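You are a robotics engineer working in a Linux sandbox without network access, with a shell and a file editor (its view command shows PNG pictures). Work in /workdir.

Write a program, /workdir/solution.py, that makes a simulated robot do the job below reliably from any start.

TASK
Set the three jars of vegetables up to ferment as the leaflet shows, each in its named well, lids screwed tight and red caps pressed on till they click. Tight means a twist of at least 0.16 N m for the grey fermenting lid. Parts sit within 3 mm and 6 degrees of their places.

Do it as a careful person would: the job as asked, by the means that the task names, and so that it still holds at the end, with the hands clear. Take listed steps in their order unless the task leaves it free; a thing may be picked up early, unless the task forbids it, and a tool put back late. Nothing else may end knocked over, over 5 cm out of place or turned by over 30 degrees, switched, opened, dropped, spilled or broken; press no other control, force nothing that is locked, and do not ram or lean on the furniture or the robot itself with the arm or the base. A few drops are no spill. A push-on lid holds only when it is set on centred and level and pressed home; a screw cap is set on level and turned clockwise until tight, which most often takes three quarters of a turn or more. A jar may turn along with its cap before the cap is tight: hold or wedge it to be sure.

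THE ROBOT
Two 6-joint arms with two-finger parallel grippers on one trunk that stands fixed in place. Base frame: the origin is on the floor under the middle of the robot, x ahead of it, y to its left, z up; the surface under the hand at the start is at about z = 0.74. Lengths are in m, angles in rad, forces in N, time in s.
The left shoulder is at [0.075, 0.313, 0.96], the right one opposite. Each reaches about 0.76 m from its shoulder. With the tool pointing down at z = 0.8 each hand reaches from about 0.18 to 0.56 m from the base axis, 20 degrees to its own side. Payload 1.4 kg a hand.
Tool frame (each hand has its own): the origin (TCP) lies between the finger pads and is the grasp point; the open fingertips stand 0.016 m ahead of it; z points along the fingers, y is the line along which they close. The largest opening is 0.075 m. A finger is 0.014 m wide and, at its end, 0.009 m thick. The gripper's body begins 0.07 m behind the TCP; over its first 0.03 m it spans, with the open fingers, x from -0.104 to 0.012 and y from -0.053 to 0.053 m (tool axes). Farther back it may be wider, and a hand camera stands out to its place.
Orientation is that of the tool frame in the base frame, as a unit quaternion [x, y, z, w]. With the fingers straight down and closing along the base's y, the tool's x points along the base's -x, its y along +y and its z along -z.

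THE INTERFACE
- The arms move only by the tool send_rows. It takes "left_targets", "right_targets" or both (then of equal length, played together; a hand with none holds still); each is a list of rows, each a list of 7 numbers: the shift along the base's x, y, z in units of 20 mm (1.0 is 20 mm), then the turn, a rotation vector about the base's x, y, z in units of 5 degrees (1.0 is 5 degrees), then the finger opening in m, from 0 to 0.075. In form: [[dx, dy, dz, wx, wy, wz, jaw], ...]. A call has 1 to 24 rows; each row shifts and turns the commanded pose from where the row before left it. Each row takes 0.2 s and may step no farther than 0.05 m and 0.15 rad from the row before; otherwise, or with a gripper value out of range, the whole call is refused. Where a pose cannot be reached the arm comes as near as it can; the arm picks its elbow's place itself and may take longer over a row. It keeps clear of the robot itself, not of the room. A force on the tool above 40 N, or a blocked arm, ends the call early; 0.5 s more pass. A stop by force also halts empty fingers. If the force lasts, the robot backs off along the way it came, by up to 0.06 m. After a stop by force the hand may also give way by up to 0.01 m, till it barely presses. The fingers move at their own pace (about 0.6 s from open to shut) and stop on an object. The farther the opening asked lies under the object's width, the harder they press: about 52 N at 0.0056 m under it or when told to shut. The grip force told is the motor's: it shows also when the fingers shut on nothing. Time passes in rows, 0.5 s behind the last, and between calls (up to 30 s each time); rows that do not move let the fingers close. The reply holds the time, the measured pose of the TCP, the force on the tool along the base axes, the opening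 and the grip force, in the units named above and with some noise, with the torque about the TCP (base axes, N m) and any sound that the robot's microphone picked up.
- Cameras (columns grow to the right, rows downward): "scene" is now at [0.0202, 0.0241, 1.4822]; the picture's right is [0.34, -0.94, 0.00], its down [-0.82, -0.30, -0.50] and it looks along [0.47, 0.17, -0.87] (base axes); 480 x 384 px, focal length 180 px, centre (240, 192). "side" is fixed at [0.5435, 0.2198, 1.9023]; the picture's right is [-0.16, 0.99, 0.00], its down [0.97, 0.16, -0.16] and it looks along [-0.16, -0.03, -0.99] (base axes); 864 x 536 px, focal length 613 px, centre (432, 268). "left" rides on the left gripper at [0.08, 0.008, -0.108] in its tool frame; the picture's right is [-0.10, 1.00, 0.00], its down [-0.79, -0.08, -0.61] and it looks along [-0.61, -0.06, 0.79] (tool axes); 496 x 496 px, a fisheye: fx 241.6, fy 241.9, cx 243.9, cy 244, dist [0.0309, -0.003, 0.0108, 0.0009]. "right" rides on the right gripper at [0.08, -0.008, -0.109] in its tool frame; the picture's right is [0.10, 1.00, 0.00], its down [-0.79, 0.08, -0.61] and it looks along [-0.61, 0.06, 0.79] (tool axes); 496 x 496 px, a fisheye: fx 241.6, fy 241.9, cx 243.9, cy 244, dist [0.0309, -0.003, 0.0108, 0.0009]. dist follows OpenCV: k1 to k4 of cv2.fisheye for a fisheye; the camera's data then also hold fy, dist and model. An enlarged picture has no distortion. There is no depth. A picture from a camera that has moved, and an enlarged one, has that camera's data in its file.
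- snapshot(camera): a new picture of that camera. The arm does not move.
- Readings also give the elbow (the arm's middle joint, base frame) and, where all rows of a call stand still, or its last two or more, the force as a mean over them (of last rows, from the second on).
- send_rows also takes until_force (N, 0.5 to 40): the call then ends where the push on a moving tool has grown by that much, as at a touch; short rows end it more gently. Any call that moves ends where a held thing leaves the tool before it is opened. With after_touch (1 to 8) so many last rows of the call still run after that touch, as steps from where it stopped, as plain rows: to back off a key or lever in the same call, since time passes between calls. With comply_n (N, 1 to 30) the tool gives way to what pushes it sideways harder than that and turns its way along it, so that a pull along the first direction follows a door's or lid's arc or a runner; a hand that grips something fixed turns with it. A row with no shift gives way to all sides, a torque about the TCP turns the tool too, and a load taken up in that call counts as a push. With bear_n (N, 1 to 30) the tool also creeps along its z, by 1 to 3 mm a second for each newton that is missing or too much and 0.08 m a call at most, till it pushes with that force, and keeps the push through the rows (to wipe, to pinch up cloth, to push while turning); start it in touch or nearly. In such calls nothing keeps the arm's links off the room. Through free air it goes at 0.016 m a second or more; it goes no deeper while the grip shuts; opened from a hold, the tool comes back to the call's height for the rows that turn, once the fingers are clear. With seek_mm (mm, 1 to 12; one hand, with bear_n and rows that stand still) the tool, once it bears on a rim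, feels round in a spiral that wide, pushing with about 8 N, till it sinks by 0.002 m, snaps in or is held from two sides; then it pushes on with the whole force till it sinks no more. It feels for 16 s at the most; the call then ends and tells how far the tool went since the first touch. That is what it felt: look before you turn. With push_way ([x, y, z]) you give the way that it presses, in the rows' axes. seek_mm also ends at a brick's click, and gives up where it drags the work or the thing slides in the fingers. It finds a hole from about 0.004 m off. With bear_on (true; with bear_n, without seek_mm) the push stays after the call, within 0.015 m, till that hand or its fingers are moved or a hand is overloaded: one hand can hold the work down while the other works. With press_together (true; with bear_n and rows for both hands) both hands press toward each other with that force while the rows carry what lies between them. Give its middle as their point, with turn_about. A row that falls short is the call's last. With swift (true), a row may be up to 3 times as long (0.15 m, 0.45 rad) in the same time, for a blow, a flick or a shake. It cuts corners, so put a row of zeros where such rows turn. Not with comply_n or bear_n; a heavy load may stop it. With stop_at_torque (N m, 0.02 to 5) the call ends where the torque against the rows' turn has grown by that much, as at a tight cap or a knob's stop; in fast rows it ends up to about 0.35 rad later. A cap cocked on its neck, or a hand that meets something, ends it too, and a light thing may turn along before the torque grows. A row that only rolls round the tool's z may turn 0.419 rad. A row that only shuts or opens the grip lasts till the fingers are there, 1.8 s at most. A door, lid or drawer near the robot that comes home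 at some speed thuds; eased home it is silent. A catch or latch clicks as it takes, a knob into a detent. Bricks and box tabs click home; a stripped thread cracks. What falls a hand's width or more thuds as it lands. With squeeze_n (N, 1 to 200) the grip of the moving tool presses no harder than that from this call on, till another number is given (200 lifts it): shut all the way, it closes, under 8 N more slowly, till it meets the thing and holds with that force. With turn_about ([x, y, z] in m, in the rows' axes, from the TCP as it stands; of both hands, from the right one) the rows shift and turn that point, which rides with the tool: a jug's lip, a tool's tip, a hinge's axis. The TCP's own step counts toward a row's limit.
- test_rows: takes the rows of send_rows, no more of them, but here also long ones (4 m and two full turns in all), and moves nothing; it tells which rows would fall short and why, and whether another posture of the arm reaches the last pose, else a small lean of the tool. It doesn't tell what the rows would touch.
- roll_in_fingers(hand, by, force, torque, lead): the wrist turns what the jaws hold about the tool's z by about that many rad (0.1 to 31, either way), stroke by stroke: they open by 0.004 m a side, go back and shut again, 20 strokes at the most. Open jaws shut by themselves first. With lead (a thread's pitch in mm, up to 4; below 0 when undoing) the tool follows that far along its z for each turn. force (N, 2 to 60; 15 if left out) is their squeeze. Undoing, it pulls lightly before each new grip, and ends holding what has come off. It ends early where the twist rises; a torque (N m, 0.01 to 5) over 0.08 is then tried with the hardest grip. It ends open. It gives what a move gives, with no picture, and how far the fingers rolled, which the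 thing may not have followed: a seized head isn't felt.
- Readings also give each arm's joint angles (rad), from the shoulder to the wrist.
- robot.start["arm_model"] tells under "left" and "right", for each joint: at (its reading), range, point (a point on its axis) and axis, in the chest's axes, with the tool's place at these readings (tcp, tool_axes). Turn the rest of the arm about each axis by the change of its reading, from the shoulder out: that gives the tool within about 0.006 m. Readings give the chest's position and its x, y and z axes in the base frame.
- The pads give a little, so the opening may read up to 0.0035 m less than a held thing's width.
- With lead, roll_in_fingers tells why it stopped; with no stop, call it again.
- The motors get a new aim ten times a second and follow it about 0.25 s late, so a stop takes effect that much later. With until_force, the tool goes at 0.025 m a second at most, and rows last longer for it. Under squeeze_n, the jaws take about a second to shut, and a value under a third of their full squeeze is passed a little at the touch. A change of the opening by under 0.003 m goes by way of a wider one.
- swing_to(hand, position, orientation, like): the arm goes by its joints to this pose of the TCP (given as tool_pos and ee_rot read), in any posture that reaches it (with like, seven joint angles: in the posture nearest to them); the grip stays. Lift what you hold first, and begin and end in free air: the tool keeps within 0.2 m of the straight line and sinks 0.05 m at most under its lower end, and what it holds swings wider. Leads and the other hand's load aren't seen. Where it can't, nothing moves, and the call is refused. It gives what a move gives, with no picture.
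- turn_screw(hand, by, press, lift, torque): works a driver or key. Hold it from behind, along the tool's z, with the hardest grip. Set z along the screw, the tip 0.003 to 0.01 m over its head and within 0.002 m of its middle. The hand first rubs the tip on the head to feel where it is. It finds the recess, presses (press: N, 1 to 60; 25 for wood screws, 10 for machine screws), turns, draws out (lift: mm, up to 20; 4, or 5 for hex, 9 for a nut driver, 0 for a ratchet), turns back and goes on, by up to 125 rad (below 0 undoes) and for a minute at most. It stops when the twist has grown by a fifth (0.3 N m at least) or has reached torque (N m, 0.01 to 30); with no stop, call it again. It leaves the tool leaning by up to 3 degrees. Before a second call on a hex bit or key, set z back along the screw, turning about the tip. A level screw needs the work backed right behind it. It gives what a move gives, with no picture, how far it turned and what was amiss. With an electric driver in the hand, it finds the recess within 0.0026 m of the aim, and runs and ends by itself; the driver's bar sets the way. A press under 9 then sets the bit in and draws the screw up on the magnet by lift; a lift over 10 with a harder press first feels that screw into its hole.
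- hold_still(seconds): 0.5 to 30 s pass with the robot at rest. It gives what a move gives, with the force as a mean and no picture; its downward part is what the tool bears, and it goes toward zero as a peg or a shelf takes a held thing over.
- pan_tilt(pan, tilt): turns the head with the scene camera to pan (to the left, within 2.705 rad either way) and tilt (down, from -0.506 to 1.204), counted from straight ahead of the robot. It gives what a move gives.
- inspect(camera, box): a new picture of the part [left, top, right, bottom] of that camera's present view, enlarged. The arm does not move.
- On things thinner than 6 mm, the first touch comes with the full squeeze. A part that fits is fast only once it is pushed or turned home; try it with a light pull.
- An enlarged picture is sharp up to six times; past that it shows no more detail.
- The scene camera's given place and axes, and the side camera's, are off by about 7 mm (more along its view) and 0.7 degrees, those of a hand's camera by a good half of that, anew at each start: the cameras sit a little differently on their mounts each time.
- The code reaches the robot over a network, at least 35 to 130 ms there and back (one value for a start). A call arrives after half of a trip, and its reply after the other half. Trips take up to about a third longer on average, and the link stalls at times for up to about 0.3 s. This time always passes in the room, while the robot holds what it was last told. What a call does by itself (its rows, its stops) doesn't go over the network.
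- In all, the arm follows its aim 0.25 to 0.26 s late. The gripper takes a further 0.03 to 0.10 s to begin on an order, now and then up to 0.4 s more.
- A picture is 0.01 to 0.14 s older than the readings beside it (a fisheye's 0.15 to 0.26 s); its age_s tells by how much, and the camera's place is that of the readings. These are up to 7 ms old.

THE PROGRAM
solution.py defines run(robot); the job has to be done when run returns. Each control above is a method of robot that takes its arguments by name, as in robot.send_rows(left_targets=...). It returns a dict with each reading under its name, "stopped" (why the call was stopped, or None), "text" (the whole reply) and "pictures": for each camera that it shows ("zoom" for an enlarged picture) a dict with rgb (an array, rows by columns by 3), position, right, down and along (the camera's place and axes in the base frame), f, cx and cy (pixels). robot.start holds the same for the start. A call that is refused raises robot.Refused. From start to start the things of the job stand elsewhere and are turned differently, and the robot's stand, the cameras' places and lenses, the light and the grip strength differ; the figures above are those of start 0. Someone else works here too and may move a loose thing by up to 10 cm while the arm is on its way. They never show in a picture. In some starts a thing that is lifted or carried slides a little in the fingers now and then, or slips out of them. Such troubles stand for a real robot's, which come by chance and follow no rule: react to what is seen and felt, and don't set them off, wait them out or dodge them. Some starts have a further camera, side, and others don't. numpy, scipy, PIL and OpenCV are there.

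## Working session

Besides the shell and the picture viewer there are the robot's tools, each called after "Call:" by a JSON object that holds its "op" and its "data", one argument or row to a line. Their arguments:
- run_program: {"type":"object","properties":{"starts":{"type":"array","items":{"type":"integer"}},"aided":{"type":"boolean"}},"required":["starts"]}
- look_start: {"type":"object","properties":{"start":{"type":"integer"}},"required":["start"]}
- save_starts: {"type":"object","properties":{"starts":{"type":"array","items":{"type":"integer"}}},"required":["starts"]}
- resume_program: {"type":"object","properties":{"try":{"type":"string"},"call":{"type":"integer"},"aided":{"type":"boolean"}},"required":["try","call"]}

Start 0 reads:
clock: 0.0
left_tool_pos: [0.2368, 0.4916, 0.9845]
left_ee_rot: [-0.005, 1.0, 0.003, -0.004]
left_wrist_force: [0.9, 0.6, 0.1]
left_torque: [0.0, 0.05, -0.01]
left_grip_width: 0.0749
left_finger_force: 0.1
left_joint angles: [-0.71, 0.079, 0.0, 1.728, 1.337, 1.58, -0.702]
left_elbow: [0.0924, 0.3276, 1.2229]
right_tool_pos: [0.2675, -0.0627, 0.9637]
right_ee_rot: [-0.005, 1.0, 0.0, 0.004]
right_wrist_force: [-1.0, -0.3, -0.3]
right_torque: [-0.03, -0.03, -0.02]
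right_grip_width: 0.0754
right_finger_force: 0.0
right_joint angles: [0.761, 0.279, 0.0, 1.571, 1.286, 1.578, 0.75]
right_elbow: [0.1276, -0.236, 1.2135]
chest position: [-0.0001, -0.0002, 0.9602]
chest axes: [[1.0, 0.0, 0.0], [0.0, 1.0, 0.0], [0.0, 0.0, 1.0]]
head pan, tilt: [0.349, 1.051]
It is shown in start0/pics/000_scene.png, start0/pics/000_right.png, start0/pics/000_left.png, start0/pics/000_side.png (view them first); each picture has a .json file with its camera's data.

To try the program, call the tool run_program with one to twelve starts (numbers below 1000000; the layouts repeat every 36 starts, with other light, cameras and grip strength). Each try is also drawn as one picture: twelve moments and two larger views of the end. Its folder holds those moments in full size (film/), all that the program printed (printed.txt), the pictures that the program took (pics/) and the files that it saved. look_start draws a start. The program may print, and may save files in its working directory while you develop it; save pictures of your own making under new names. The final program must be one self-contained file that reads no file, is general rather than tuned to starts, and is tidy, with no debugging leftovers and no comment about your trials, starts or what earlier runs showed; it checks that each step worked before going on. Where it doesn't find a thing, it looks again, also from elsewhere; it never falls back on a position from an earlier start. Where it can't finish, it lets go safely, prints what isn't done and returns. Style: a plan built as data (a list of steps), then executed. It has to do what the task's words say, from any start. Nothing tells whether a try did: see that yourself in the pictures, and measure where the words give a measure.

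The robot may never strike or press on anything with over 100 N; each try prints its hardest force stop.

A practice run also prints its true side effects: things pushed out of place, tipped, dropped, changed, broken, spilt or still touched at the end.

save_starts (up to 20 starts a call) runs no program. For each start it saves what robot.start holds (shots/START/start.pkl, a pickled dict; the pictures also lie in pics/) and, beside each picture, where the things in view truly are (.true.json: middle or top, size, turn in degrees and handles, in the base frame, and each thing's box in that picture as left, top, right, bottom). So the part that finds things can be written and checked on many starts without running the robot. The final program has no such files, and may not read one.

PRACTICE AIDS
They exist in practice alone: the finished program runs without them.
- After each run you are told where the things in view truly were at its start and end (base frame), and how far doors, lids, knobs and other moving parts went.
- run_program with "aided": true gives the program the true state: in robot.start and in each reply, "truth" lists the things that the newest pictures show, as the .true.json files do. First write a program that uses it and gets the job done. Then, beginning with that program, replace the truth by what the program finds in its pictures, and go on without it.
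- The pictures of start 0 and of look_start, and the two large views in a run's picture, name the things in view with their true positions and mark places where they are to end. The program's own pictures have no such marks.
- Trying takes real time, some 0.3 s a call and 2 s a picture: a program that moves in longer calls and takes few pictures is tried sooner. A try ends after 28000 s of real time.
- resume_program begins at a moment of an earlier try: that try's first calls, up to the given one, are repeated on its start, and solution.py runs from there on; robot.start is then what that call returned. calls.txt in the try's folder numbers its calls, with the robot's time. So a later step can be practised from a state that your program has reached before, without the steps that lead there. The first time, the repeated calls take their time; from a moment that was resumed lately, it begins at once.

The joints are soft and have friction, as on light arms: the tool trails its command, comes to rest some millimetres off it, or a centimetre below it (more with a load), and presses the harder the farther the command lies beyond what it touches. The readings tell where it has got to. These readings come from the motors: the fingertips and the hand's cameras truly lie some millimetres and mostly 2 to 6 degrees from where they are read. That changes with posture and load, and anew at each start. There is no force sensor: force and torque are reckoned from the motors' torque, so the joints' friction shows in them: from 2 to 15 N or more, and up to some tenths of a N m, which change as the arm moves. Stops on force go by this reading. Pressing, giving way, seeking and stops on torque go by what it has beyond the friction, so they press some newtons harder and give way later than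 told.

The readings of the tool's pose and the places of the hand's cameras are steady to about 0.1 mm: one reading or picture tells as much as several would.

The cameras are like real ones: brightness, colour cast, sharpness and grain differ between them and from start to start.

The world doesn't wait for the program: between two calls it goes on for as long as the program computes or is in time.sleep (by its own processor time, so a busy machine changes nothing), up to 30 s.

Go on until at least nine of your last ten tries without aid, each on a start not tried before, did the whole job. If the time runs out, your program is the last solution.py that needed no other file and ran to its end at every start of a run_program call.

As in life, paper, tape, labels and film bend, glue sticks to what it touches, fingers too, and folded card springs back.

```bash
cd /workdir; ls -laR . | head -50; cat start0/pics/*.json; nproc; free -g; python3 -V
```

```text
.:
total 16
drwxr-xr-x  4 agent agent 4096 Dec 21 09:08 .
drwxr-xr-x 22 root  root  4096 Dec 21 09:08 ..
drwxr-xr-x  2 agent agent 4096 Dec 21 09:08 pics
drwxr-xr-x  3 agent agent 4096 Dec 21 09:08 start0

./pics:
total 8
drwxr-xr-x 2 agent agent 4096 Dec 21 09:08 .
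drwxr-xr-x 4 agent agent 4096 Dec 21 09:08 ..

./start0:
total 12
drwxr-xr-x 3 agent agent 4096 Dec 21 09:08 .
drwxr-xr-x 4 agent agent 4096 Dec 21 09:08 ..
drwxr-xr-x 2 agent agent 4096 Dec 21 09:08 pics

./start0/pics:
total 1552
drwxr-xr-x 2 agent agent   4096 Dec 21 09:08 .
drwxr-xr-x 3 agent agent   4096 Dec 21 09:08 ..
-rw-r--r-- 1 agent agent    273 Jan  1  1970 000_left.json
-rw-r--r-- 1 agent agent 305290 Jan  1  1970 000_left.png
-rw-r--r-- 1 agent agent    275 Jan  1  1970 000_right.json
-rw-r--r-- 1 agent agent 319866 Jan  1  1970 000_right.png
-rw-r--r-- 1 agent agent    197 Jan  1  1970 000_scene.json
-rw-r--r-- 1 agent agent 291824 Jan  1  1970 000_scene.png
-rw-r--r-- 1 agent agent    197 Jan  1  1970 000_side.json
-rw-r--r-- 1 agent agent 636135 Jan  1  1970 000_side.png
{"position": [0.1577, 0.4979, 1.0937], "right": [0.0884, 0.996, 0.0061], "down": [0.7909, -0.0739, 0.6074], "along": [0.6056, -0.0489, -0.7943], "f": 241.6, "cx": 243.9, "cy": 244.0, "fy": 241.9, "dist": [0.0309, -0.003, 0.0108, 0.0009], "model": "fisheye", "age_s": 0.236}{"position": [0.1867, -0.0717, 1.0727], "right": [-0.1074, 0.9943, -0.0007], "down": [0.7797, 0.0847, 0.6203], "along": [0.6168, 0.0661, -0.7844], "f": 241.6, "cx": 243.9, "cy": 244.0, "fy": 241.9, "dist": [0.0309, -0.003, 0.0108, 0.0009], "model": "fisheye", "age_s": 0.242}{"position": [0.0202, 0.0241, 1.4822], "right": [0.3413, -0.9399, 0.0], "down": [-0.8159, -0.2963, -0.4965], "along": [0.4667, 0.1695, -0.868], "f": 179.6, "cx": 240.0, "cy": 192.0, "age_s": 0.035}{"position": [0.5435, 0.2198, 1.9023], "right": [-0.1642, 0.9864, 0.0], "down": [0.9735, 0.162, -0.1616], "along": [-0.1594, -0.0265, -0.9869], "f": 612.7, "cx": 432.0, "cy": 268.0, "age_s": 0.024}2
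               total        used        free      shared  buff/cache   available
Mem:               3           0           3           0           0           3
Swap:              0           0           0
Python 3.13.15
```

View /workdir/start0/pics/000_scene.png

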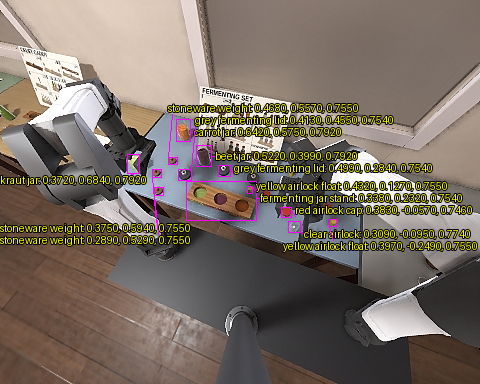

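View /workdir/start0/pics/000_side.png

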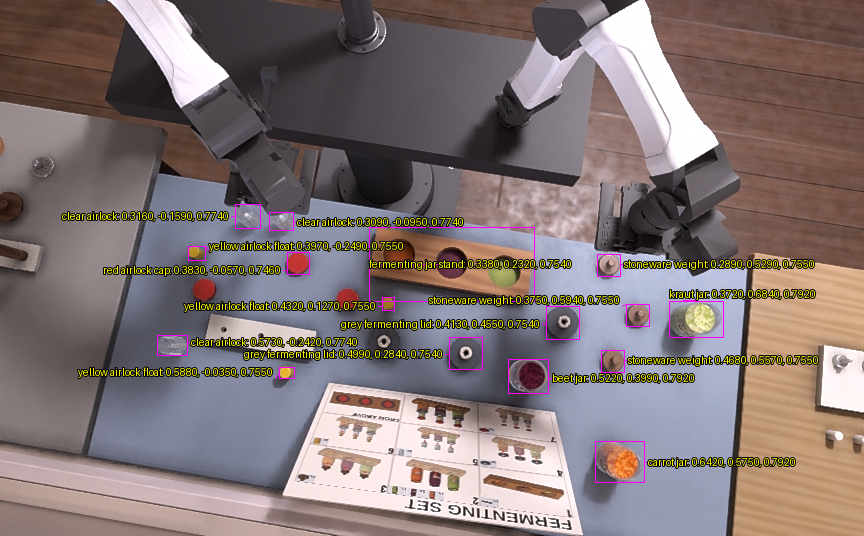

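View /workdir/start0/pics/000_left.png

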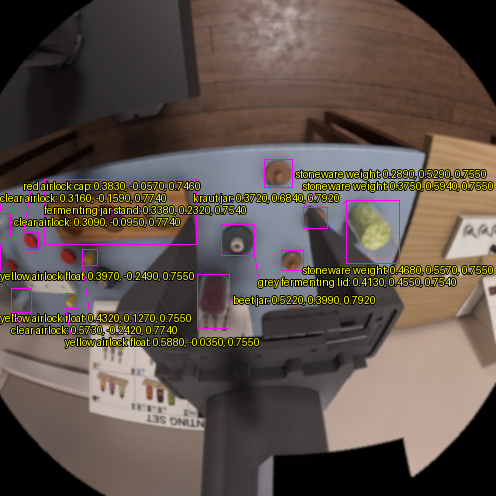

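View /workdir/start0/pics/000_right.png

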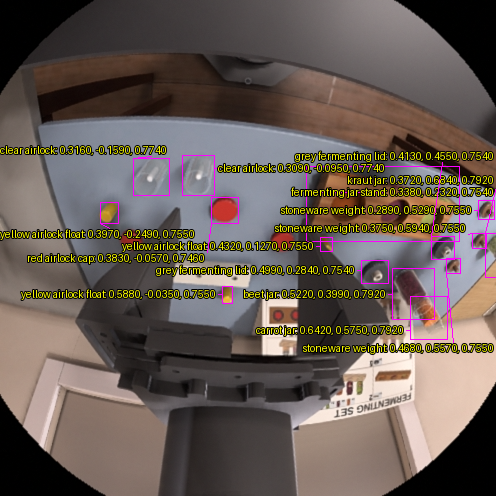

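Call:
{"op": "save_starts", "data": {
  "starts": [0,1,2,3,4,5,6,7,8,9,10,11,12,13,14,15,16,17]
}}

```text
shots/0: start.pkl, pics/000_scene.true.json, pics/000_right.true.json, pics/000_left.true.json, pics/000_side.true.json
shots/1: start.pkl, pics/000_scene.true.json, pics/000_right.true.json, pics/000_left.true.json, pics/000_side.true.json
shots/2: start.pkl, pics/000_scene.true.json, pics/000_right.true.json, pics/000_left.true.json, pics/000_side.true.json
shots/3: start.pkl, pics/000_scene.true.json, pics/000_right.true.json, pics/000_left.true.json, pics/000_side.true.json
shots/4: start.pkl, pics/000_scene.true.json, pics/000_right.true.json, pics/000_left.true.json, pics/000_side.true.json
shots/5: start.pkl, pics/000_scene.true.json, pics/000_right.true.json, pics/000_left.true.json, pics/000_side.true.json
shots/6: start.pkl, pics/000_scene.true.json, pics/000_right.true.json, pics/000_left.true.json, pics/000_side.true.json
shots/7: start.pkl, pics/000_scene.true.json, pics/000_right.true.json, pics/000_left.true.json, pics/000_side.true.json
shots/8: start.pkl, pics/000_scene.true.json, pics/000_right.true.json, pics/000_left.true.json, pics/000_side.true.json
shots/9: start.pkl, pics/000_scene.true.json, pics/000_right.true.json, pics/000_left.true.json, pics/000_side.true.json
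shots/10: start.pkl, pics/000_scene.true.json, pics/000_right.true.json, pics/000_left.true.json, pics/000_side.true.json
shots/11: start.pkl, pics/000_scene.true.json, pics/000_right.true.json, pics/000_left.true.json, pics/000_side.true.json
shots/12: start.pkl, pics/000_scene.true.json, pics/000_right.true.json, pics/000_left.true.json, pics/000_side.true.json
shots/13: start.pkl, pics/000_scene.true.json, pics/000_right.true.json, pics/000_left.true.json, pics/000_side.true.json
shots/14: start.pkl, pics/000_scene.true.json, pics/000_right.true.json, pics/000_left.true.json, pics/000_side.true.json
shots/15: start.pkl, pics/000_scene.true.json, pics/000_right.true.json, pics/000_left.true.json, pics/000_side.true.json
shots/16: start.pkl, pics/000_scene.true.json, pics/000_right.true.json, pics/000_left.true.json, pics/000_side.true.json
shots/17: start.pkl, pics/000_scene.true.json, pics/000_right.true.json, pics/000_left.true.json, pics/000_side.true.json
```

```bash
cd /workdir; cat > solution.py <<'EOF'
import numpy as np
def run(robot):
    print(robot.start.keys())
    print({k:v for k,v in robot.start.items() if k not in('pictures',)})
    print([m for m in dir(robot)])
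    r=robot.inspect(camera='side', box=[280,375,590,536])
    print(r['text'])
    r=robot.inspect(camera='scene', box=[190,80,290,160])
    r=robot.inspect(camera='side', box=[320,380,450,460])
    r=robot.inspect(camera='side', box=[440,390,580,480])
    r=robot.inspect(camera='side', box=[280,440,430,520])
    r=robot.inspect(camera='side', box=[390,450,590,536])
    r=robot.inspect(camera='side', box=[150,190,330,390])
    r=robot.inspect(camera='side', box=[360,215,550,330])
    r=robot.inspect(camera='side', box=[500,240,740,400])
EOF
```

```text
(no output)
```

Call:
{"op": "run_program", "data": {
  "starts": [0],
  "aided": true
}}

```text
start 0: the program ran to its end; ended at 1 s after 9 calls; force stops 0; side effects: none; picture: runs/002_start0/film.png
truly, at the start (base frame, m): fermenting jar stand middle [0.338, 0.232, 0.754], turned -90.0 degrees; kraut jar middle [0.372, 0.684, 0.792], turned 65.0 degrees; stoneware weight middle [0.375, 0.594, 0.755], turned 148.0 degrees; clear airlock middle [0.309, -0.095, 0.774], turned 45.0 degrees; yellow airlock float middle [0.397, -0.249, 0.755], turned -13.0 degrees; beet jar middle [0.522, 0.399, 0.792], turned 68.0 degrees; stoneware weight middle [0.289, 0.529, 0.755], turned 125.0 degrees; clear airlock middle [0.316, -0.159, 0.774], turned 129.0 degrees; yellow airlock float middle [0.432, 0.127, 0.755], turned -102.0 degrees; carrot jar middle [0.642, 0.575, 0.792], turned 41.0 degrees; stoneware weight middle [0.468, 0.557, 0.755], turned 64.0 degrees; clear airlock middle [0.573, -0.242, 0.774], turned -21.0 degrees; yellow airlock float middle [0.588, -0.035, 0.755], turned -3.0 degrees; grey fermenting lid middle [0.413, 0.455, 0.754], turned 118.0 degrees; red airlock cap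 middle [0.383, -0.057, 0.746], turned -39.0 degrees; grey fermenting lid middle [0.499, 0.284, 0.754], turned -137.0 degrees
truly, at the end (base frame, m): fermenting jar stand middle [0.338, 0.232, 0.754], turned -90.0 degrees; kraut jar middle [0.372, 0.684, 0.792], turned 65.0 degrees; stoneware weight middle [0.375, 0.594, 0.755], turned 148.0 degrees; clear airlock middle [0.309, -0.095, 0.774], turned 45.0 degrees; yellow airlock float middle [0.397, -0.249, 0.755], turned -13.0 degrees; beet jar middle [0.522, 0.399, 0.792], turned 68.0 degrees; stoneware weight middle [0.289, 0.529, 0.755], turned 125.0 degrees; clear airlock middle [0.316, -0.159, 0.774], turned 129.0 degrees; yellow airlock float middle [0.432, 0.127, 0.755], turned -102.0 degrees; carrot jar middle [0.642, 0.575, 0.792], turned 41.0 degrees; stoneware weight middle [0.468, 0.557, 0.755], turned 64.0 degrees; clear airlock middle [0.573, -0.242, 0.774], turned -21.0 degrees; yellow airlock float middle [0.588, -0.035, 0.755], turned -3.0 degrees; grey fermenting lid middle [0.413, 0.455, 0.754], turned 118.0 degrees; red airlock cap middle [0.383, -0.057, 0.746], turned -39.0 degrees; grey fermenting lid middle [0.499, 0.284, 0.754], turned -137.0 degrees
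'name': 'grey fermenting lid', 'centre': [0.413, 0.455, 0.754], 'size': [0.06, 0.06, 0.028], 'yaw': 118.0, 'tilt': 0, 'foot_top_z': [0.74, 0.768]}, {'name': 'red airlock cap', 'centre': [0.383, -0.057, 0.746], 'size': [0.041, 0.041, 0.012], 'yaw': -39.0, 'tilt': 0, 'foot_top_z': [0.74, 0.752]}, {'name': 'grey fermenting lid', 'centre': [0.499, 0.284, 0.754], 'size': [0.06, 0.06, 0.028], 'yaw': -137.0, 'tilt': 0, 'foot_top_z': [0.74, 0.768]}], 'arm_model': {'left': {'at': [-0.71087, 0.07871, 0.0, 1.72718, 1.3371, 1.57952, -0.70092], 'range': [[-2.58309, 3.01942], [-1.53589, 2.05949], [0.0, 0.0], [0.03491, 3.05433], [-1.53589, 1.53589], [0.03491, 3.10669], [-2.05949, 2.05949]], 'point': [[0.06, 0.3, -0.0409], [0.0752, 0.313, 0.0], [0.0752, 0.313, 0.0], [0.0909, 0.3266, 0.2632], [0.2821, 0.4911, 0.2645], [0.3119, 0.5169, 0.1904], [0.2817, 0.4913, 0.1552]], 'axis': [[0.0, 0.0, -1.0], [-0.6524, 0.7578, 0.0], [0.0, 0.0, 0.0], [-0.6524, 0.7578, 0.0], [-0.6524, 0.7578, 0.0], [0.7578, 0.6524, -0.0013], [0.0067, -0.0057, 1.0]], 'slides': [False, False, False, False, False, False, False], 'tcp': [0.2369, 0.4916, 0.0245], 'tool_axes': [[-0.9999, -0.0099, 0.0066], [-0.0099, 0.9999, 0.0058], [-0.0067, 0.0057, -1.0]]}, 'right': {'at': [0.76044, 0.27873, 0.0, 1.5701, 1.28648, 1.57708, 0.74997], 'range': [[-2.58309, 3.01942], [-1.53589, 2.05949], [0.0, 0.0], [0.03491, 3.05433], [-1.53589, 1.53589], [0.03491, 3.10669], [-2.05949, 2.05949]], 'point': [[0.06, -0.3, -0.0409], [0.0745, -0.2862, 0.0], [0.0745, -0.2862, 0.0], [0.1271, -0.2361, 0.2538], [0.3097, -0.0624, 0.2443], [0.3387, -0.0349, 0.1706], [0.3104, -0.0621, 0.135]], 'axis': [[0.0, 0.0, 1.0], [-0.6893, 0.7245, 0.0], [0.0, 0.0, 0.0], [-0.6893, 0.7245, 0.0], [-0.6893, 0.7245, 0.0], [-0.7245, -0.6893, -0.0064], [0.009, -0.0002, -1.0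]], 'slides': [False, False, False, False, False, False, False], 'tcp': [0.2676, -0.0626, 0.0036], 'tool_axes': [[-0.9999, -0.0105, -0.009], [-0.0105, 0.9999, -0.0003], [0.009, -0.0002, -1.0]]}}}
['Refused', '__class__', '__delattr__', '__dict__', '__dir__', '__doc__', '__eq__', '__firstlineno__', '__format__', '__ge__', '__getattr__', '__getattribute__', '__getstate__', '__gt__', '__hash__', '__init__', '__init_subclass__', '__le__', '__lt__', '__module__', '__ne__', '__new__', '__reduce__', '__reduce_ex__', '__repr__', '__setattr__', '__sizeof__', '__static_attributes__', '__str__', '__subclasshook__', '__weakref__', '_answer', '_n', 'start']
2.79 times; it has an f, cx and cy of its own
```

```bash
cd /workdir; ls -R runs | head -60; cat runs/002_start0/printed.txt | cut -c1-3000 | head; cat shots/0/pics/000_side.true.json; for i in $(seq 0 17); do ls shots/$i/pics | grep -c side; done
```

```text
runs:
002_start0

runs/002_start0:
calls.txt
film
film.png
pics
printed.txt
solution.py

runs/002_start0/film:
00_0s.png
01_0s.png
02_0s.png
03_0s.png
04_0s.png
05_0s.png
06_1s.png
07_1s.png
08_1s.png
09_1s.png
10_1s.png
11_1s.png

runs/002_start0/pics:
000_left.json
000_left.png
000_right.json
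000_right.png
000_scene.json
000_scene.png
000_side.json
000_side.png
001_zoom.json
001_zoom.png
002_zoom.json
002_zoom.png
003_zoom.json
003_zoom.png
004_zoom.json
004_zoom.png
005_zoom.json
005_zoom.png
006_zoom.json
006_zoom.png
007_zoom.json
007_zoom.png
008_zoom.json
008_zoom.png
009_zoom.json
009_zoom.png
dict_keys(['stopped', 'text', 'clock', 'left_tool_pos', 'left_ee_rot', 'left_wrist_force', 'left_torque', 'left_grip_width', 'left_finger_force', 'left_joint angles', 'left_elbow', 'right_tool_pos', 'right_ee_rot', 'right_wrist_force', 'right_torque', 'right_grip_width', 'right_finger_force', 'right_joint angles', 'right_elbow', 'chest position', 'chest axes', 'head pan, tilt', 'truth', 'pictures', 'arm_model'])
{'stopped': None, 'text': 'clock: 0.0\nleft_tool_pos: [0.2368, 0.4916, 0.9845]\nleft_ee_rot: [-0.005, 1.0, 0.003, -0.004]\nleft_wrist_force: [0.9, 0.6, 0.1]\nleft_torque: [0.0, 0.05, -0.01]\nleft_grip_width: 0.0749\nleft_finger_force: 0.1\nleft_joint angles: [-0.71, 0.079, 0.0, 1.728, 1.337, 1.58, -0.702]\nleft_elbow: [0.0924, 0.3276, 1.2229]\nright_tool_pos: [0.2675, -0.0627, 0.9637]\nright_ee_rot: [-0.005, 1.0, 0.0, 0.004]\nright_wrist_force: [-1.0, -0.3, -0.3]\nright_torque: [-0.03, -0.03, -0.02]\nright_grip_width: 0.0754\nright_finger_force: 0.0\nright_joint angles: [0.761, 0.279, 0.0, 1.571, 1.286, 1.578, 0.75]\nright_elbow: [0.1276, -0.236, 1.2135]\nchest position: [-0.0001, -0.0002, 0.9602]\nchest axes: [[1.0, 0.0, 0.0], [0.0, 1.0, 0.0], [0.0, 0.0, 1.0]]\nhead pan, tilt: [0.349, 1.051]', 'clock': 0.0, 'left_tool_pos': [0.2368, 0.4916, 0.9845], 'left_ee_rot': [-0.005, 1.0, 0.003, -0.004], 'left_wrist_force': [0.9, 0.6, 0.1], 'left_torque': [0.0, 0.05, -0.01], 'left_grip_width': 0.0749, 'left_finger_force': 0.1, 'left_joint angles': [-0.71, 0.079, 0.0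, 1.728, 1.337, 1.58, -0.702], 'left_elbow': [0.0924, 0.3276, 1.2229], 'right_tool_pos': [0.2675, -0.0627, 0.9637], 'right_ee_rot': [-0.005, 1.0, 0.0, 0.004], 'right_wrist_force': [-1.0, -0.3, -0.3], 'right_torque': [-0.03, -0.03, -0.02], 'right_grip_width': 0.0754, 'right_finger_force': 0.0, 'right_joint angles': [0.761, 0.279, 0.0, 1.571, 1.286, 1.578, 0.75], 'right_elbow': [0.1276, -0.236, 1.2135], 'chest position': [-0.0001, -0.0002, 0.9602], 'chest axes': [[1.0, 0.0, 0.0], [0.0, 1.0, 0.0], [0.0, 0.0, 1.0]], 'head pan, tilt': [0.349, 1.051], 'truth': [{'name': 'fermenting jar stand', 'centre': [0.338, 0.232, 0.754], 'size': [0.3, 0.092, 0.028], 'yaw': -90.0, 'tilt': 0, 'foot_top_z': [0.74, 0.768]}, {'name': 'kraut jar', 'centre': [0.372, 0.684, 0.792], 'size': [0.058, 0.058, 0.105], 'yaw': 65.0, 'tilt': 0, 'foot_top_z': [0.74, 0.845]}, {'name': 'stoneware weight', 'centre': [0.375, 0.594, 0.755], 'size': [0.041, 0.041, 0.03], 'yaw': 148.0, 'tilt': 0, 'foot_top_z': [0.74, 0.77]}, {'name': 'clear airlock', 'centre': [0.309, -0.095, 0.774], 'size': [0.034, 0.034, 0.068], 'yaw': 45.0, 'tilt': 0, 'foot_top_z': [0.74, 0.808]}, {'name': 'yellow airlock float', 'centre': [0.397, -0.249, 0.755], 'size': [0.021, 0.021, 0.03], 'yaw': -13.0, 'tilt': 0, 'foot_top_z': [0.74, 0.77]}, {'name': 'beet jar', 'centre': [0.522, 0.399, 0.792], 'size': [0.058, 0.058, 0.105], 'yaw': 68.0, 'tilt': 0, 'foot_top_z': [0.74, 0.845]}, {'name': 'stoneware weight', 'centre': [0.289, 0.529, 0.755], 'size': [0.041, 0.041, 0.03], 'yaw': 125.0, 'tilt': 0, 'foot_top_z': [0.74, 0.77]}, {'name': 'clear airlock', 'centre': [0.316, -0.159, 0.774], 'size': [0.034, 0.034, 0.068], 'yaw': 129.0, 'tilt': 0, 'foot_top_z': [0.74, 0.808]}, {'name': 'yellow airlock float', 'centre': [0.432, 0.127, 0.755], 'size': [0.021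, 0.021, 0.03], 'yaw': -102.0, 'tilt': 0, 'foot_top_z': [0.74, 0.77]}, {'name': 'carrot jar', 'centre': [0.642, 0.575, 0.79
['Refused', '__class__', '__delattr__', '__dict__', '__dir__', '__doc__', '__eq__', '__firstlineno__', '__format__', '__ge__', '__getattr__', '__getattribute__', '__getstate__', '__gt__', '__hash__', '__init__', '__init_subclass__', '__le__', '__lt__', '__module__', '__ne__', '__new__', '__reduce__', '__reduce_ex__', '__repr__', '__setattr__', '__sizeof__', '__static_attributes__', '__str__', '__subclasshook__', '__weakref__', '_answer', '_n', 'start']
2.79 times; it has an f, cx and cy of its own
{"time_s": 0.0, "things": [{"name": "fermenting jar stand", "centre": [0.338, 0.232, 0.754], "size": [0.3, 0.092, 0.028], "yaw": -90.0, "tilt": 0, "foot_top_z": [0.74, 0.768], "box": [369, 227, 534, 301]}, {"name": "kraut jar", "centre": [0.372, 0.684, 0.792], "size": [0.058, 0.058, 0.105], "yaw": 65.0, "tilt": 0, "foot_top_z": [0.74, 0.845], "box": [669, 301, 723, 337]}, {"name": "stoneware weight", "centre": [0.375, 0.594, 0.755], "size": [0.041, 0.041, 0.03], "yaw": 148.0, "tilt": 0, "foot_top_z": [0.74, 0.77], "box": [626, 304, 649, 326]}, {"name": "clear airlock", "centre": [0.309, -0.095, 0.774], "size": [0.034, 0.034, 0.068], "yaw": 45.0, "tilt": 0, "foot_top_z": [0.74, 0.808], "box": [269, 212, 293, 230]}, {"name": "yellow airlock float", "centre": [0.397, -0.249, 0.755], "size": [0.021, 0.021, 0.03], "yaw": -13.0, "tilt": 0, "foot_top_z": [0.74, 0.77], "box": [188, 246, 205, 260]}, {"name": "beet jar", "centre": [0.522, 0.399, 0.792], "size": [0.058, 0.058, 0.105], "yaw": 68.0, "tilt": 0, "foot_top_z": [0.74, 0.845], "box": [508, 359, 548, 393]}, {"name": "stoneware weight", "centre": [0.289, 0.529, 0.755], "size": [0.041, 0.041, 0.03], "yaw": 125.0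, "tilt": 0, "foot_top_z": [0.74, 0.77], "box": [597, 254, 620, 276]}, {"name": "clear airlock", "centre": [0.316, -0.159, 0.774], "size": [0.034, 0.034, 0.068], "yaw": 129.0, "tilt": 0, "foot_top_z": [0.74, 0.808], "box": [235, 204, 260, 228]}, {"name": "yellow airlock float", "centre": [0.432, 0.127, 0.755], "size": [0.021, 0.021, 0.03], "yaw": -102.0, "tilt": 0, "foot_top_z": [0.74, 0.77], "box": [382, 297, 394, 310]}, {"name": "carrot jar", "centre": [0.642, 0.575, 0.792], "size": [0.058, 0.058, 0.105], "yaw": 41.0, "tilt": 0, "foot_top_z": [0.74, 0.845], "box": [595, 441, 644, 482]}, {"name": "stoneware weight", "centre": [0.468, 0.557, 0.755], "size": [0.041, 0.041, 0.03], "yaw": 64.0, "tilt": 0, "foot_top_z": [0.74, 0.77], "box": [601, 350, 624, 372]}, {"name": "clear airlock", "centre": [0.573, -0.242, 0.774], "size": [0.034, 0.034, 0.068], "yaw": -21.0, "tilt": 0, "foot_top_z": [0.74, 0.808], "box": [157, 335, 187, 355]}, {"name": "yellow airlock float", "centre": [0.588, -0.035, 0.755], "size": [0.021, 0.021, 0.03], "yaw": -3.0, "tilt": 0, "foot_top_z": [0.74, 0.77], "box": [279, 367, 294, 378]}, {"name": "grey fermenting lid", "centre": [0.413, 0.455, 0.754], "size": [0.06, 0.06, 0.028], "yaw": 118.0, "tilt": 0, "foot_top_z": [0.74, 0.768], "box": [546, 306, 579, 339]}, {"name": "red airlock cap", "centre": [0.383, -0.057, 0.746], "size": [0.041, 0.041, 0.012], "yaw": -39.0, "tilt": 0, "foot_top_z": [0.74, 0.752], "box": [287, 252, 309, 274]}, {"name": "grey fermenting lid", "centre": [0.499, 0.284, 0.754], "size": [0.06, 0.06, 0.028], "yaw": -137.0, "tilt": 0, "foot_top_z": [0.74, 0.768], "box": [449, 337, 482, 369]}]}3
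3
3
3
3
3
3
3
3
3
3
3
3
3
3
3
3
3
```

View /workdir/runs/002_start0/pics/001_zoom.png

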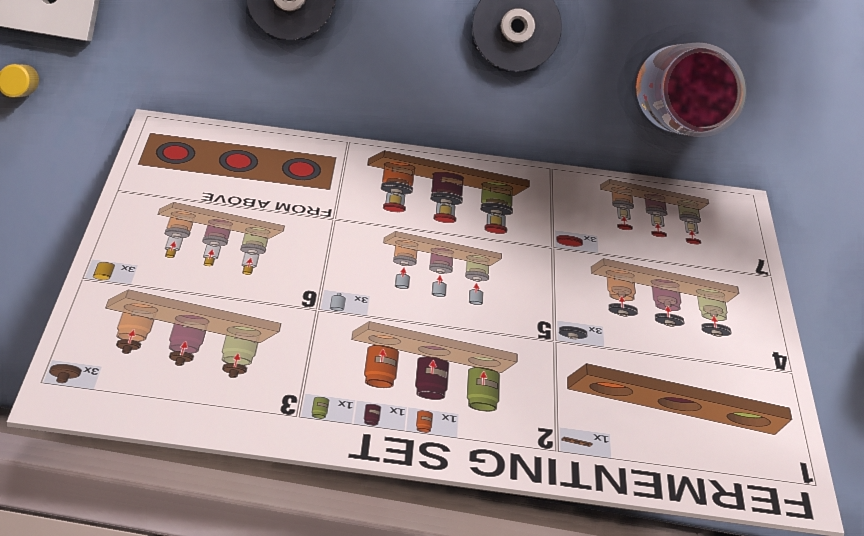

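View /workdir/runs/002_start0/pics/002_zoom.png

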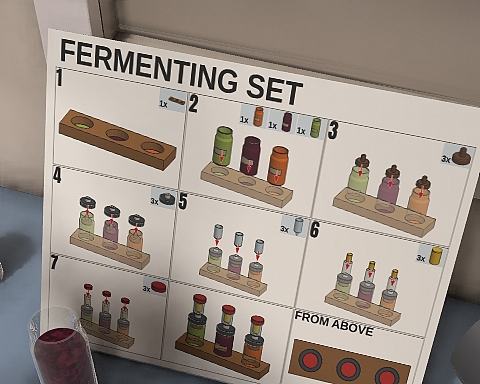

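View /workdir/runs/002_start0/pics/007_zoom.png

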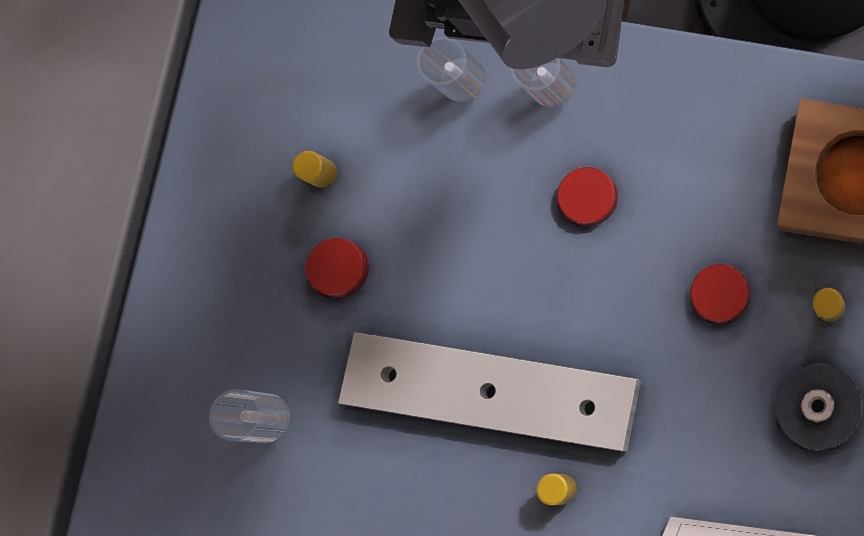

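View /workdir/runs/002_start0/pics/008_zoom.png

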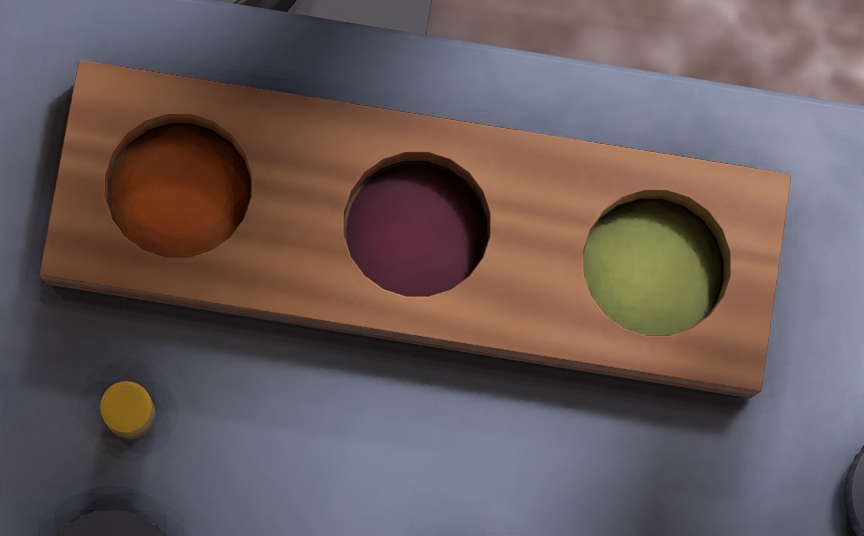

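View /workdir/runs/002_start0/pics/009_zoom.png

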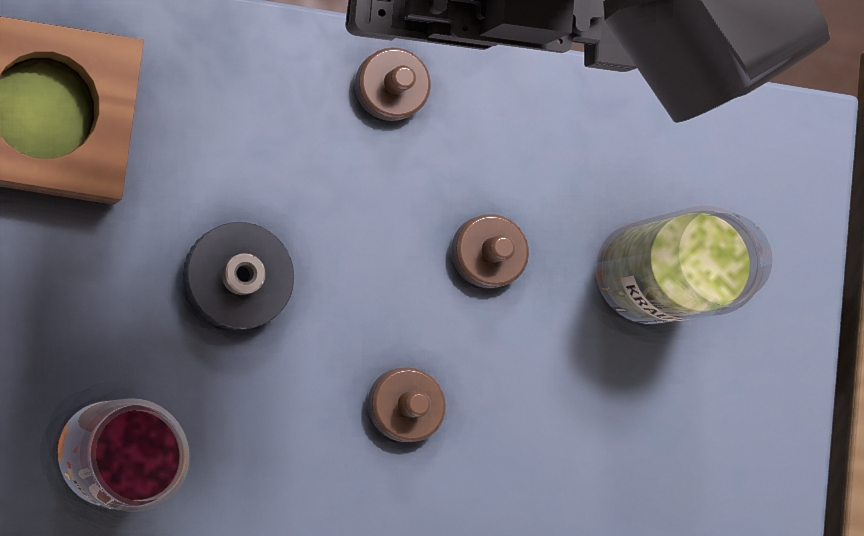

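```bash
cd /workdir; mkdir -p dev; cat > dev/montage.py <<'EOF'
import sys, cv2, numpy as np
def montage(files, out, cols=3, scale=1.0, labels=None):
    ims=[cv2.imread(f) if isinstance(f,str) else f for f in files]
    h=max(i.shape[0] for i in ims); w=max(i.shape[1] for i in ims)
    rows=(len(ims)+cols-1)//cols
    M=np.zeros((rows*h,cols*w,3),np.uint8)
    for k,i in enumerate(ims):
        i=i.copy()
        lab=labels[k] if labels else (files[k][-32:] if isinstance(files[k],str) else str(k))
        cv2.putText(i,lab,(4,14),cv2.FONT_HERSHEY_SIMPLEX,0.45/min(1,scale),(0,255,255),1)
        M[(k//cols)*h:(k//cols)*h+i.shape[0],(k%cols)*w:(k%cols)*w+i.shape[1]]=i
    if scale!=1: M=cv2.resize(M,None,fx=scale,fy=scale,interpolation=cv2.INTER_AREA if scale<1 else cv2.INTER_CUBIC)
    cv2.imwrite(out,M)
if __name__=='__main__':
    montage(sys.argv[4:],sys.argv[1],int(sys.argv[2]),float(sys.argv[3]))
EOF
for i in $(seq 0 17); do ls shots/$i/pics | tr '\n' ' '; echo; done
python3 dev/montage.py dev/m.png 3 0.75 $(for i in 1 2 3 4 5 6 7 8 9; do echo shots/$i/pics/000_side.png; done)
python3 - <<'EOF'
import pickle,json,glob
for i in range(18):
    s=pickle.load(open(f'shots/{i}/start.pkl','rb'))
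    print(i,list(s['pictures']),s['left_tool_pos'],s['right_tool_pos'],s['head pan, tilt'],s['chest position'],[ (k,p['rgb'].shape,p['f'],p['position']) for k,p in s['pictures'].items() if k in('side','scene')])
EOF
```

```text
000_left.json 000_left.png 000_left.true.json 000_right.json 000_right.png 000_right.true.json 000_scene.json 000_scene.png 000_scene.true.json 000_side.json 000_side.png 000_side.true.json 
000_left.json 000_left.png 000_left.true.json 000_right.json 000_right.png 000_right.true.json 000_scene.json 000_scene.png 000_scene.true.json 000_side.json 000_side.png 000_side.true.json 
000_left.json 000_left.png 000_left.true.json 000_right.json 000_right.png 000_right.true.json 000_scene.json 000_scene.png 000_scene.true.json 000_side.json 000_side.png 000_side.true.json 
000_left.json 000_left.png 000_left.true.json 000_right.json 000_right.png 000_right.true.json 000_scene.json 000_scene.png 000_scene.true.json 000_side.json 000_side.png 000_side.true.json 
000_left.json 000_left.png 000_left.true.json 000_right.json 000_right.png 000_right.true.json 000_scene.json 000_scene.png 000_scene.true.json 000_side.json 000_side.png 000_side.true.json 
000_left.json 000_left.png 000_left.true.json 000_right.json 000_right.png 000_right.true.json 000_scene.json 000_scene.png 000_scene.true.json 000_side.json 000_side.png 000_side.true.json 
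000_left.json 000_left.png 000_left.true.json 000_right.json 000_right.png 000_right.true.json 000_scene.json 000_scene.png 000_scene.true.json 000_side.json 000_side.png 000_side.true.json 
000_left.json 000_left.png 000_left.true.json 000_right.json 000_right.png 000_right.true.json 000_scene.json 000_scene.png 000_scene.true.json 000_side.json 000_side.png 000_side.true.json 
000_left.json 000_left.png 000_left.true.json 000_right.json 000_right.png 000_right.true.json 000_scene.json 000_scene.png 000_scene.true.json 000_side.json 000_side.png 000_side.true.json 
000_left.json 000_left.png 000_left.true.json 000_right.json 000_right.png 000_right.true.json 000_scene.json 000_scene.png 000_scene.true.json 000_side.json 000_side.png 000_side.true.json 
000_left.json 000_left.png 000_left.true.json 000_right.json 000_right.png 000_right.true.json 000_scene.json 000_scene.png 000_scene.true.json 000_side.json 000_side.png 000_side.true.json 
000_left.json 000_left.png 000_left.true.json 000_right.json 000_right.png 000_right.true.json 000_scene.json 000_scene.png 000_scene.true.json 000_side.json 000_side.png 000_side.true.json 
000_left.json 000_left.png 000_left.true.json 000_right.json 000_right.png 000_right.true.json 000_scene.json 000_scene.png 000_scene.true.json 000_side.json 000_side.png 000_side.true.json 
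000_left.json 000_left.png 000_left.true.json 000_right.json 000_right.png 000_right.true.json 000_scene.json 000_scene.png 000_scene.true.json 000_side.json 000_side.png 000_side.true.json 
000_left.json 000_left.png 000_left.true.json 000_right.json 000_right.png 000_right.true.json 000_scene.json 000_scene.png 000_scene.true.json 000_side.json 000_side.png 000_side.true.json 
000_left.json 000_left.png 000_left.true.json 000_right.json 000_right.png 000_right.true.json 000_scene.json 000_scene.png 000_scene.true.json 000_side.json 000_side.png 000_side.true.json 
000_left.json 000_left.png 000_left.true.json 000_right.json 000_right.png 000_right.true.json 000_scene.json 000_scene.png 000_scene.true.json 000_side.json 000_side.png 000_side.true.json 
000_left.json 000_left.png 000_left.true.json 000_right.json 000_right.png 000_right.true.json 000_scene.json 000_scene.png 000_scene.true.json 000_side.json 000_side.png 000_side.true.json 
0 ['scene', 'right', 'left', 'side'] [0.2368, 0.4916, 0.9845] [0.2675, -0.0627, 0.9637] [0.349, 1.051] [-0.0001, -0.0002, 0.9602] [('scene', (384, 480, 3), 179.6, array([0.0202, 0.0241, 1.4822])), ('side', (536, 864, 3), 612.7, array([0.5435, 0.2198, 1.9023]))]
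1 ['scene', 'right', 'left', 'side'] [0.2131, 0.5106, 0.9623] [0.2946, -0.4043, 0.9612] [0.386, 1.201] [-0.0002, -0.0, 0.9601] [('scene', (384, 480, 3), 186.9, array([0.0086, 0.0222, 1.4726])), ('side', (536, 864, 3), 730.5, array([ 0.1082, -0.029 ,  1.8991]))]
2 ['scene', 'right', 'left', 'side'] [0.2178, 0.5022, 1.0184] [0.3235, -0.088, 0.9638] [0.445, 1.103] [-0.0, -0.0002, 0.9599] [('scene', (384, 480, 3), 178.9, array([0.014 , 0.0287, 1.4786])), ('side', (536, 864, 3), 736.3, array([0.1587, 0.2891, 2.2311]))]
3 ['scene', 'right', 'left', 'side'] [0.2776, 0.4364, 0.9624] [0.2882, -0.1692, 1.0087] [0.211, 1.098] [-0.0002, 0.0, 0.9601] [('scene', (384, 480, 3), 234.9, array([0.0195, 0.014 , 1.4789])), ('side', (536, 864, 3), 736.3, array([-0.0432,  0.3342,  2.1922]))]
4 ['scene', 'right', 'left', 'side'] [0.2903, 0.4174, 0.9634] [0.3388, -0.2029, 0.9636] [0.342, 1.07] [0.0001, 0.0, 0.9599] [('scene', (384, 480, 3), 202.7, array([0.0191, 0.0231, 1.4809])), ('side', (536, 864, 3), 609.1, array([0.5531, 0.1885, 1.8808]))]
5 ['scene', 'right', 'left', 'side'] [0.2735, 0.4458, 0.9638] [0.348, -0.1866, 0.9646] [0.321, 1.157] [0.0, 0.0, 0.9599] [('scene', (384, 480, 3), 218.4, array([0.0131, 0.0196, 1.4752])), ('side', (536, 864, 3), 565.7, array([0.0801, 0.5088, 1.8324]))]
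6 ['scene', 'right', 'left', 'side'] [0.2714, 0.4482, 0.9837] [0.3528, -0.1785, 0.9637] [0.356, 1.018] [-0.0, -0.0, 0.96] [('scene', (384, 480, 3), 225.4, array([0.0223, 0.0253, 1.4846])), ('side', (536, 864, 3), 703.6, array([0.0392, 0.5174, 2.181 ]))]
7 ['scene', 'right', 'left', 'side'] [0.2811, 0.4315, 0.9599] [0.3377, -0.2041, 0.9638] [-0.101, 0.942] [-0.0001, -0.0001, 0.9599] [('scene', (384, 480, 3), 190.9, array([ 0.0315, -0.008 ,  1.4902])), ('side', (536, 864, 3), 736.3, array([0.174 , 0.2422, 1.8314]))]
8 ['scene', 'right', 'left', 'side'] [0.2776, 0.4386, 0.9625] [0.3024, -0.1417, 0.9646] [0.058, 1.063] [0.0001, 0.0002, 0.9599] [('scene', (384, 480, 3), 193.7, array([0.0235, 0.0041, 1.4814])), ('side', (536, 864, 3), 582.6, array([0.6559, 0.3264, 1.8988]))]
9 ['scene', 'right', 'left', 'side'] [0.2722, 0.445, 0.9631] [0.3354, -0.2089, 0.9865] [-0.115, 0.808] [-0.0001, -0.0, 0.9599] [('scene', (384, 480, 3), 197.3, array([ 0.0393, -0.0099,  1.5013])), ('side', (536, 864, 3), 736.3, array([0.0949, 0.2508, 2.2024]))]
10 ['scene', 'right', 'left', 'side'] [0.2979, 0.393, 0.9602] [0.3343, -0.2793, 1.0164] [0.024, 1.07] [-0.0, -0.0, 0.9601] [('scene', (384, 480, 3), 189.2, array([0.023 , 0.0017, 1.4808])), ('side', (536, 864, 3), 736.3, array([-0.1721, -0.6381,  1.8832]))]
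11 ['scene', 'right', 'left', 'side'] [0.2522, 0.4733, 0.9992] [0.3101, -0.1235, 0.9644] [0.166, 1.056] [-0.0001, 0.0001, 0.9598] [('scene', (384, 480, 3), 240.6, array([0.0231, 0.0116, 1.4819])), ('side', (536, 864, 3), 530.8, array([0.5316, 0.5117, 1.8872]))]
12 ['scene', 'right', 'left', 'side'] [0.2768, 0.4382, 0.9627] [0.3047, -0.1359, 1.0073] [0.159, 1.023] [0.0001, -0.0001, 0.96] [('scene', (384, 480, 3), 208.0, array([0.0255, 0.0115, 1.4842])), ('side', (536, 864, 3), 602.1, array([0.7162, 0.1236, 1.8926]))]
13 ['scene', 'right', 'left', 'side'] [0.255, 0.4675, 0.962] [0.3, -0.1472, 0.9635] [0.269, 1.044] [0.0001, -0.0001, 0.9601] [('scene', (384, 480, 3), 205.7, array([0.0224, 0.0188, 1.4827])), ('side', (536, 864, 3), 548.8, array([0.256 , 0.2691, 1.9157]))]
14 ['scene', 'right', 'left', 'side'] [0.2743, 0.4419, 0.9629] [0.3334, -0.2128, 0.9992] [0.171, 1.066] [-0.0001, -0.0002, 0.9599] [('scene', (384, 480, 3), 200.5, array([0.0224, 0.0118, 1.4812])), ('side', (536, 864, 3), 615.7, array([0.289 , 0.2881, 2.2414]))]
15 ['scene', 'right', 'left', 'side'] [0.2499, 0.4745, 0.9902] [0.2686, -0.4456, 0.9906] [0.133, 0.89] [0.0001, 0.0, 0.96] [('scene', (384, 480, 3), 181.4, array([0.0346, 0.0107, 1.4945])), ('side', (536, 864, 3), 505.0, array([ 0.1538, -0.129 ,  1.8959]))]
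16 ['scene', 'right', 'left', 'side'] [0.2388, 0.4832, 0.9826] [0.2757, -0.4339, 0.9612] [0.311, 0.894] [0.0001, 0.0002, 0.9599] [('scene', (384, 480, 3), 198.3, array([0.0311, 0.0248, 1.4942])), ('side', (536, 864, 3), 629.1, array([0.1719, 0.1079, 1.9333]))]
17 ['scene', 'right', 'left', 'side'] [0.2515, 0.4751, 0.9834] [0.3147, -0.1154, 0.9639] [0.18, 1.061] [0.0001, 0.0001, 0.96] [('scene', (384, 480, 3), 179.3, array([0.0226, 0.0124, 1.4815])), ('side', (536, 864, 3), 662.2, array([0.631 , 0.3161, 2.2449]))]
```

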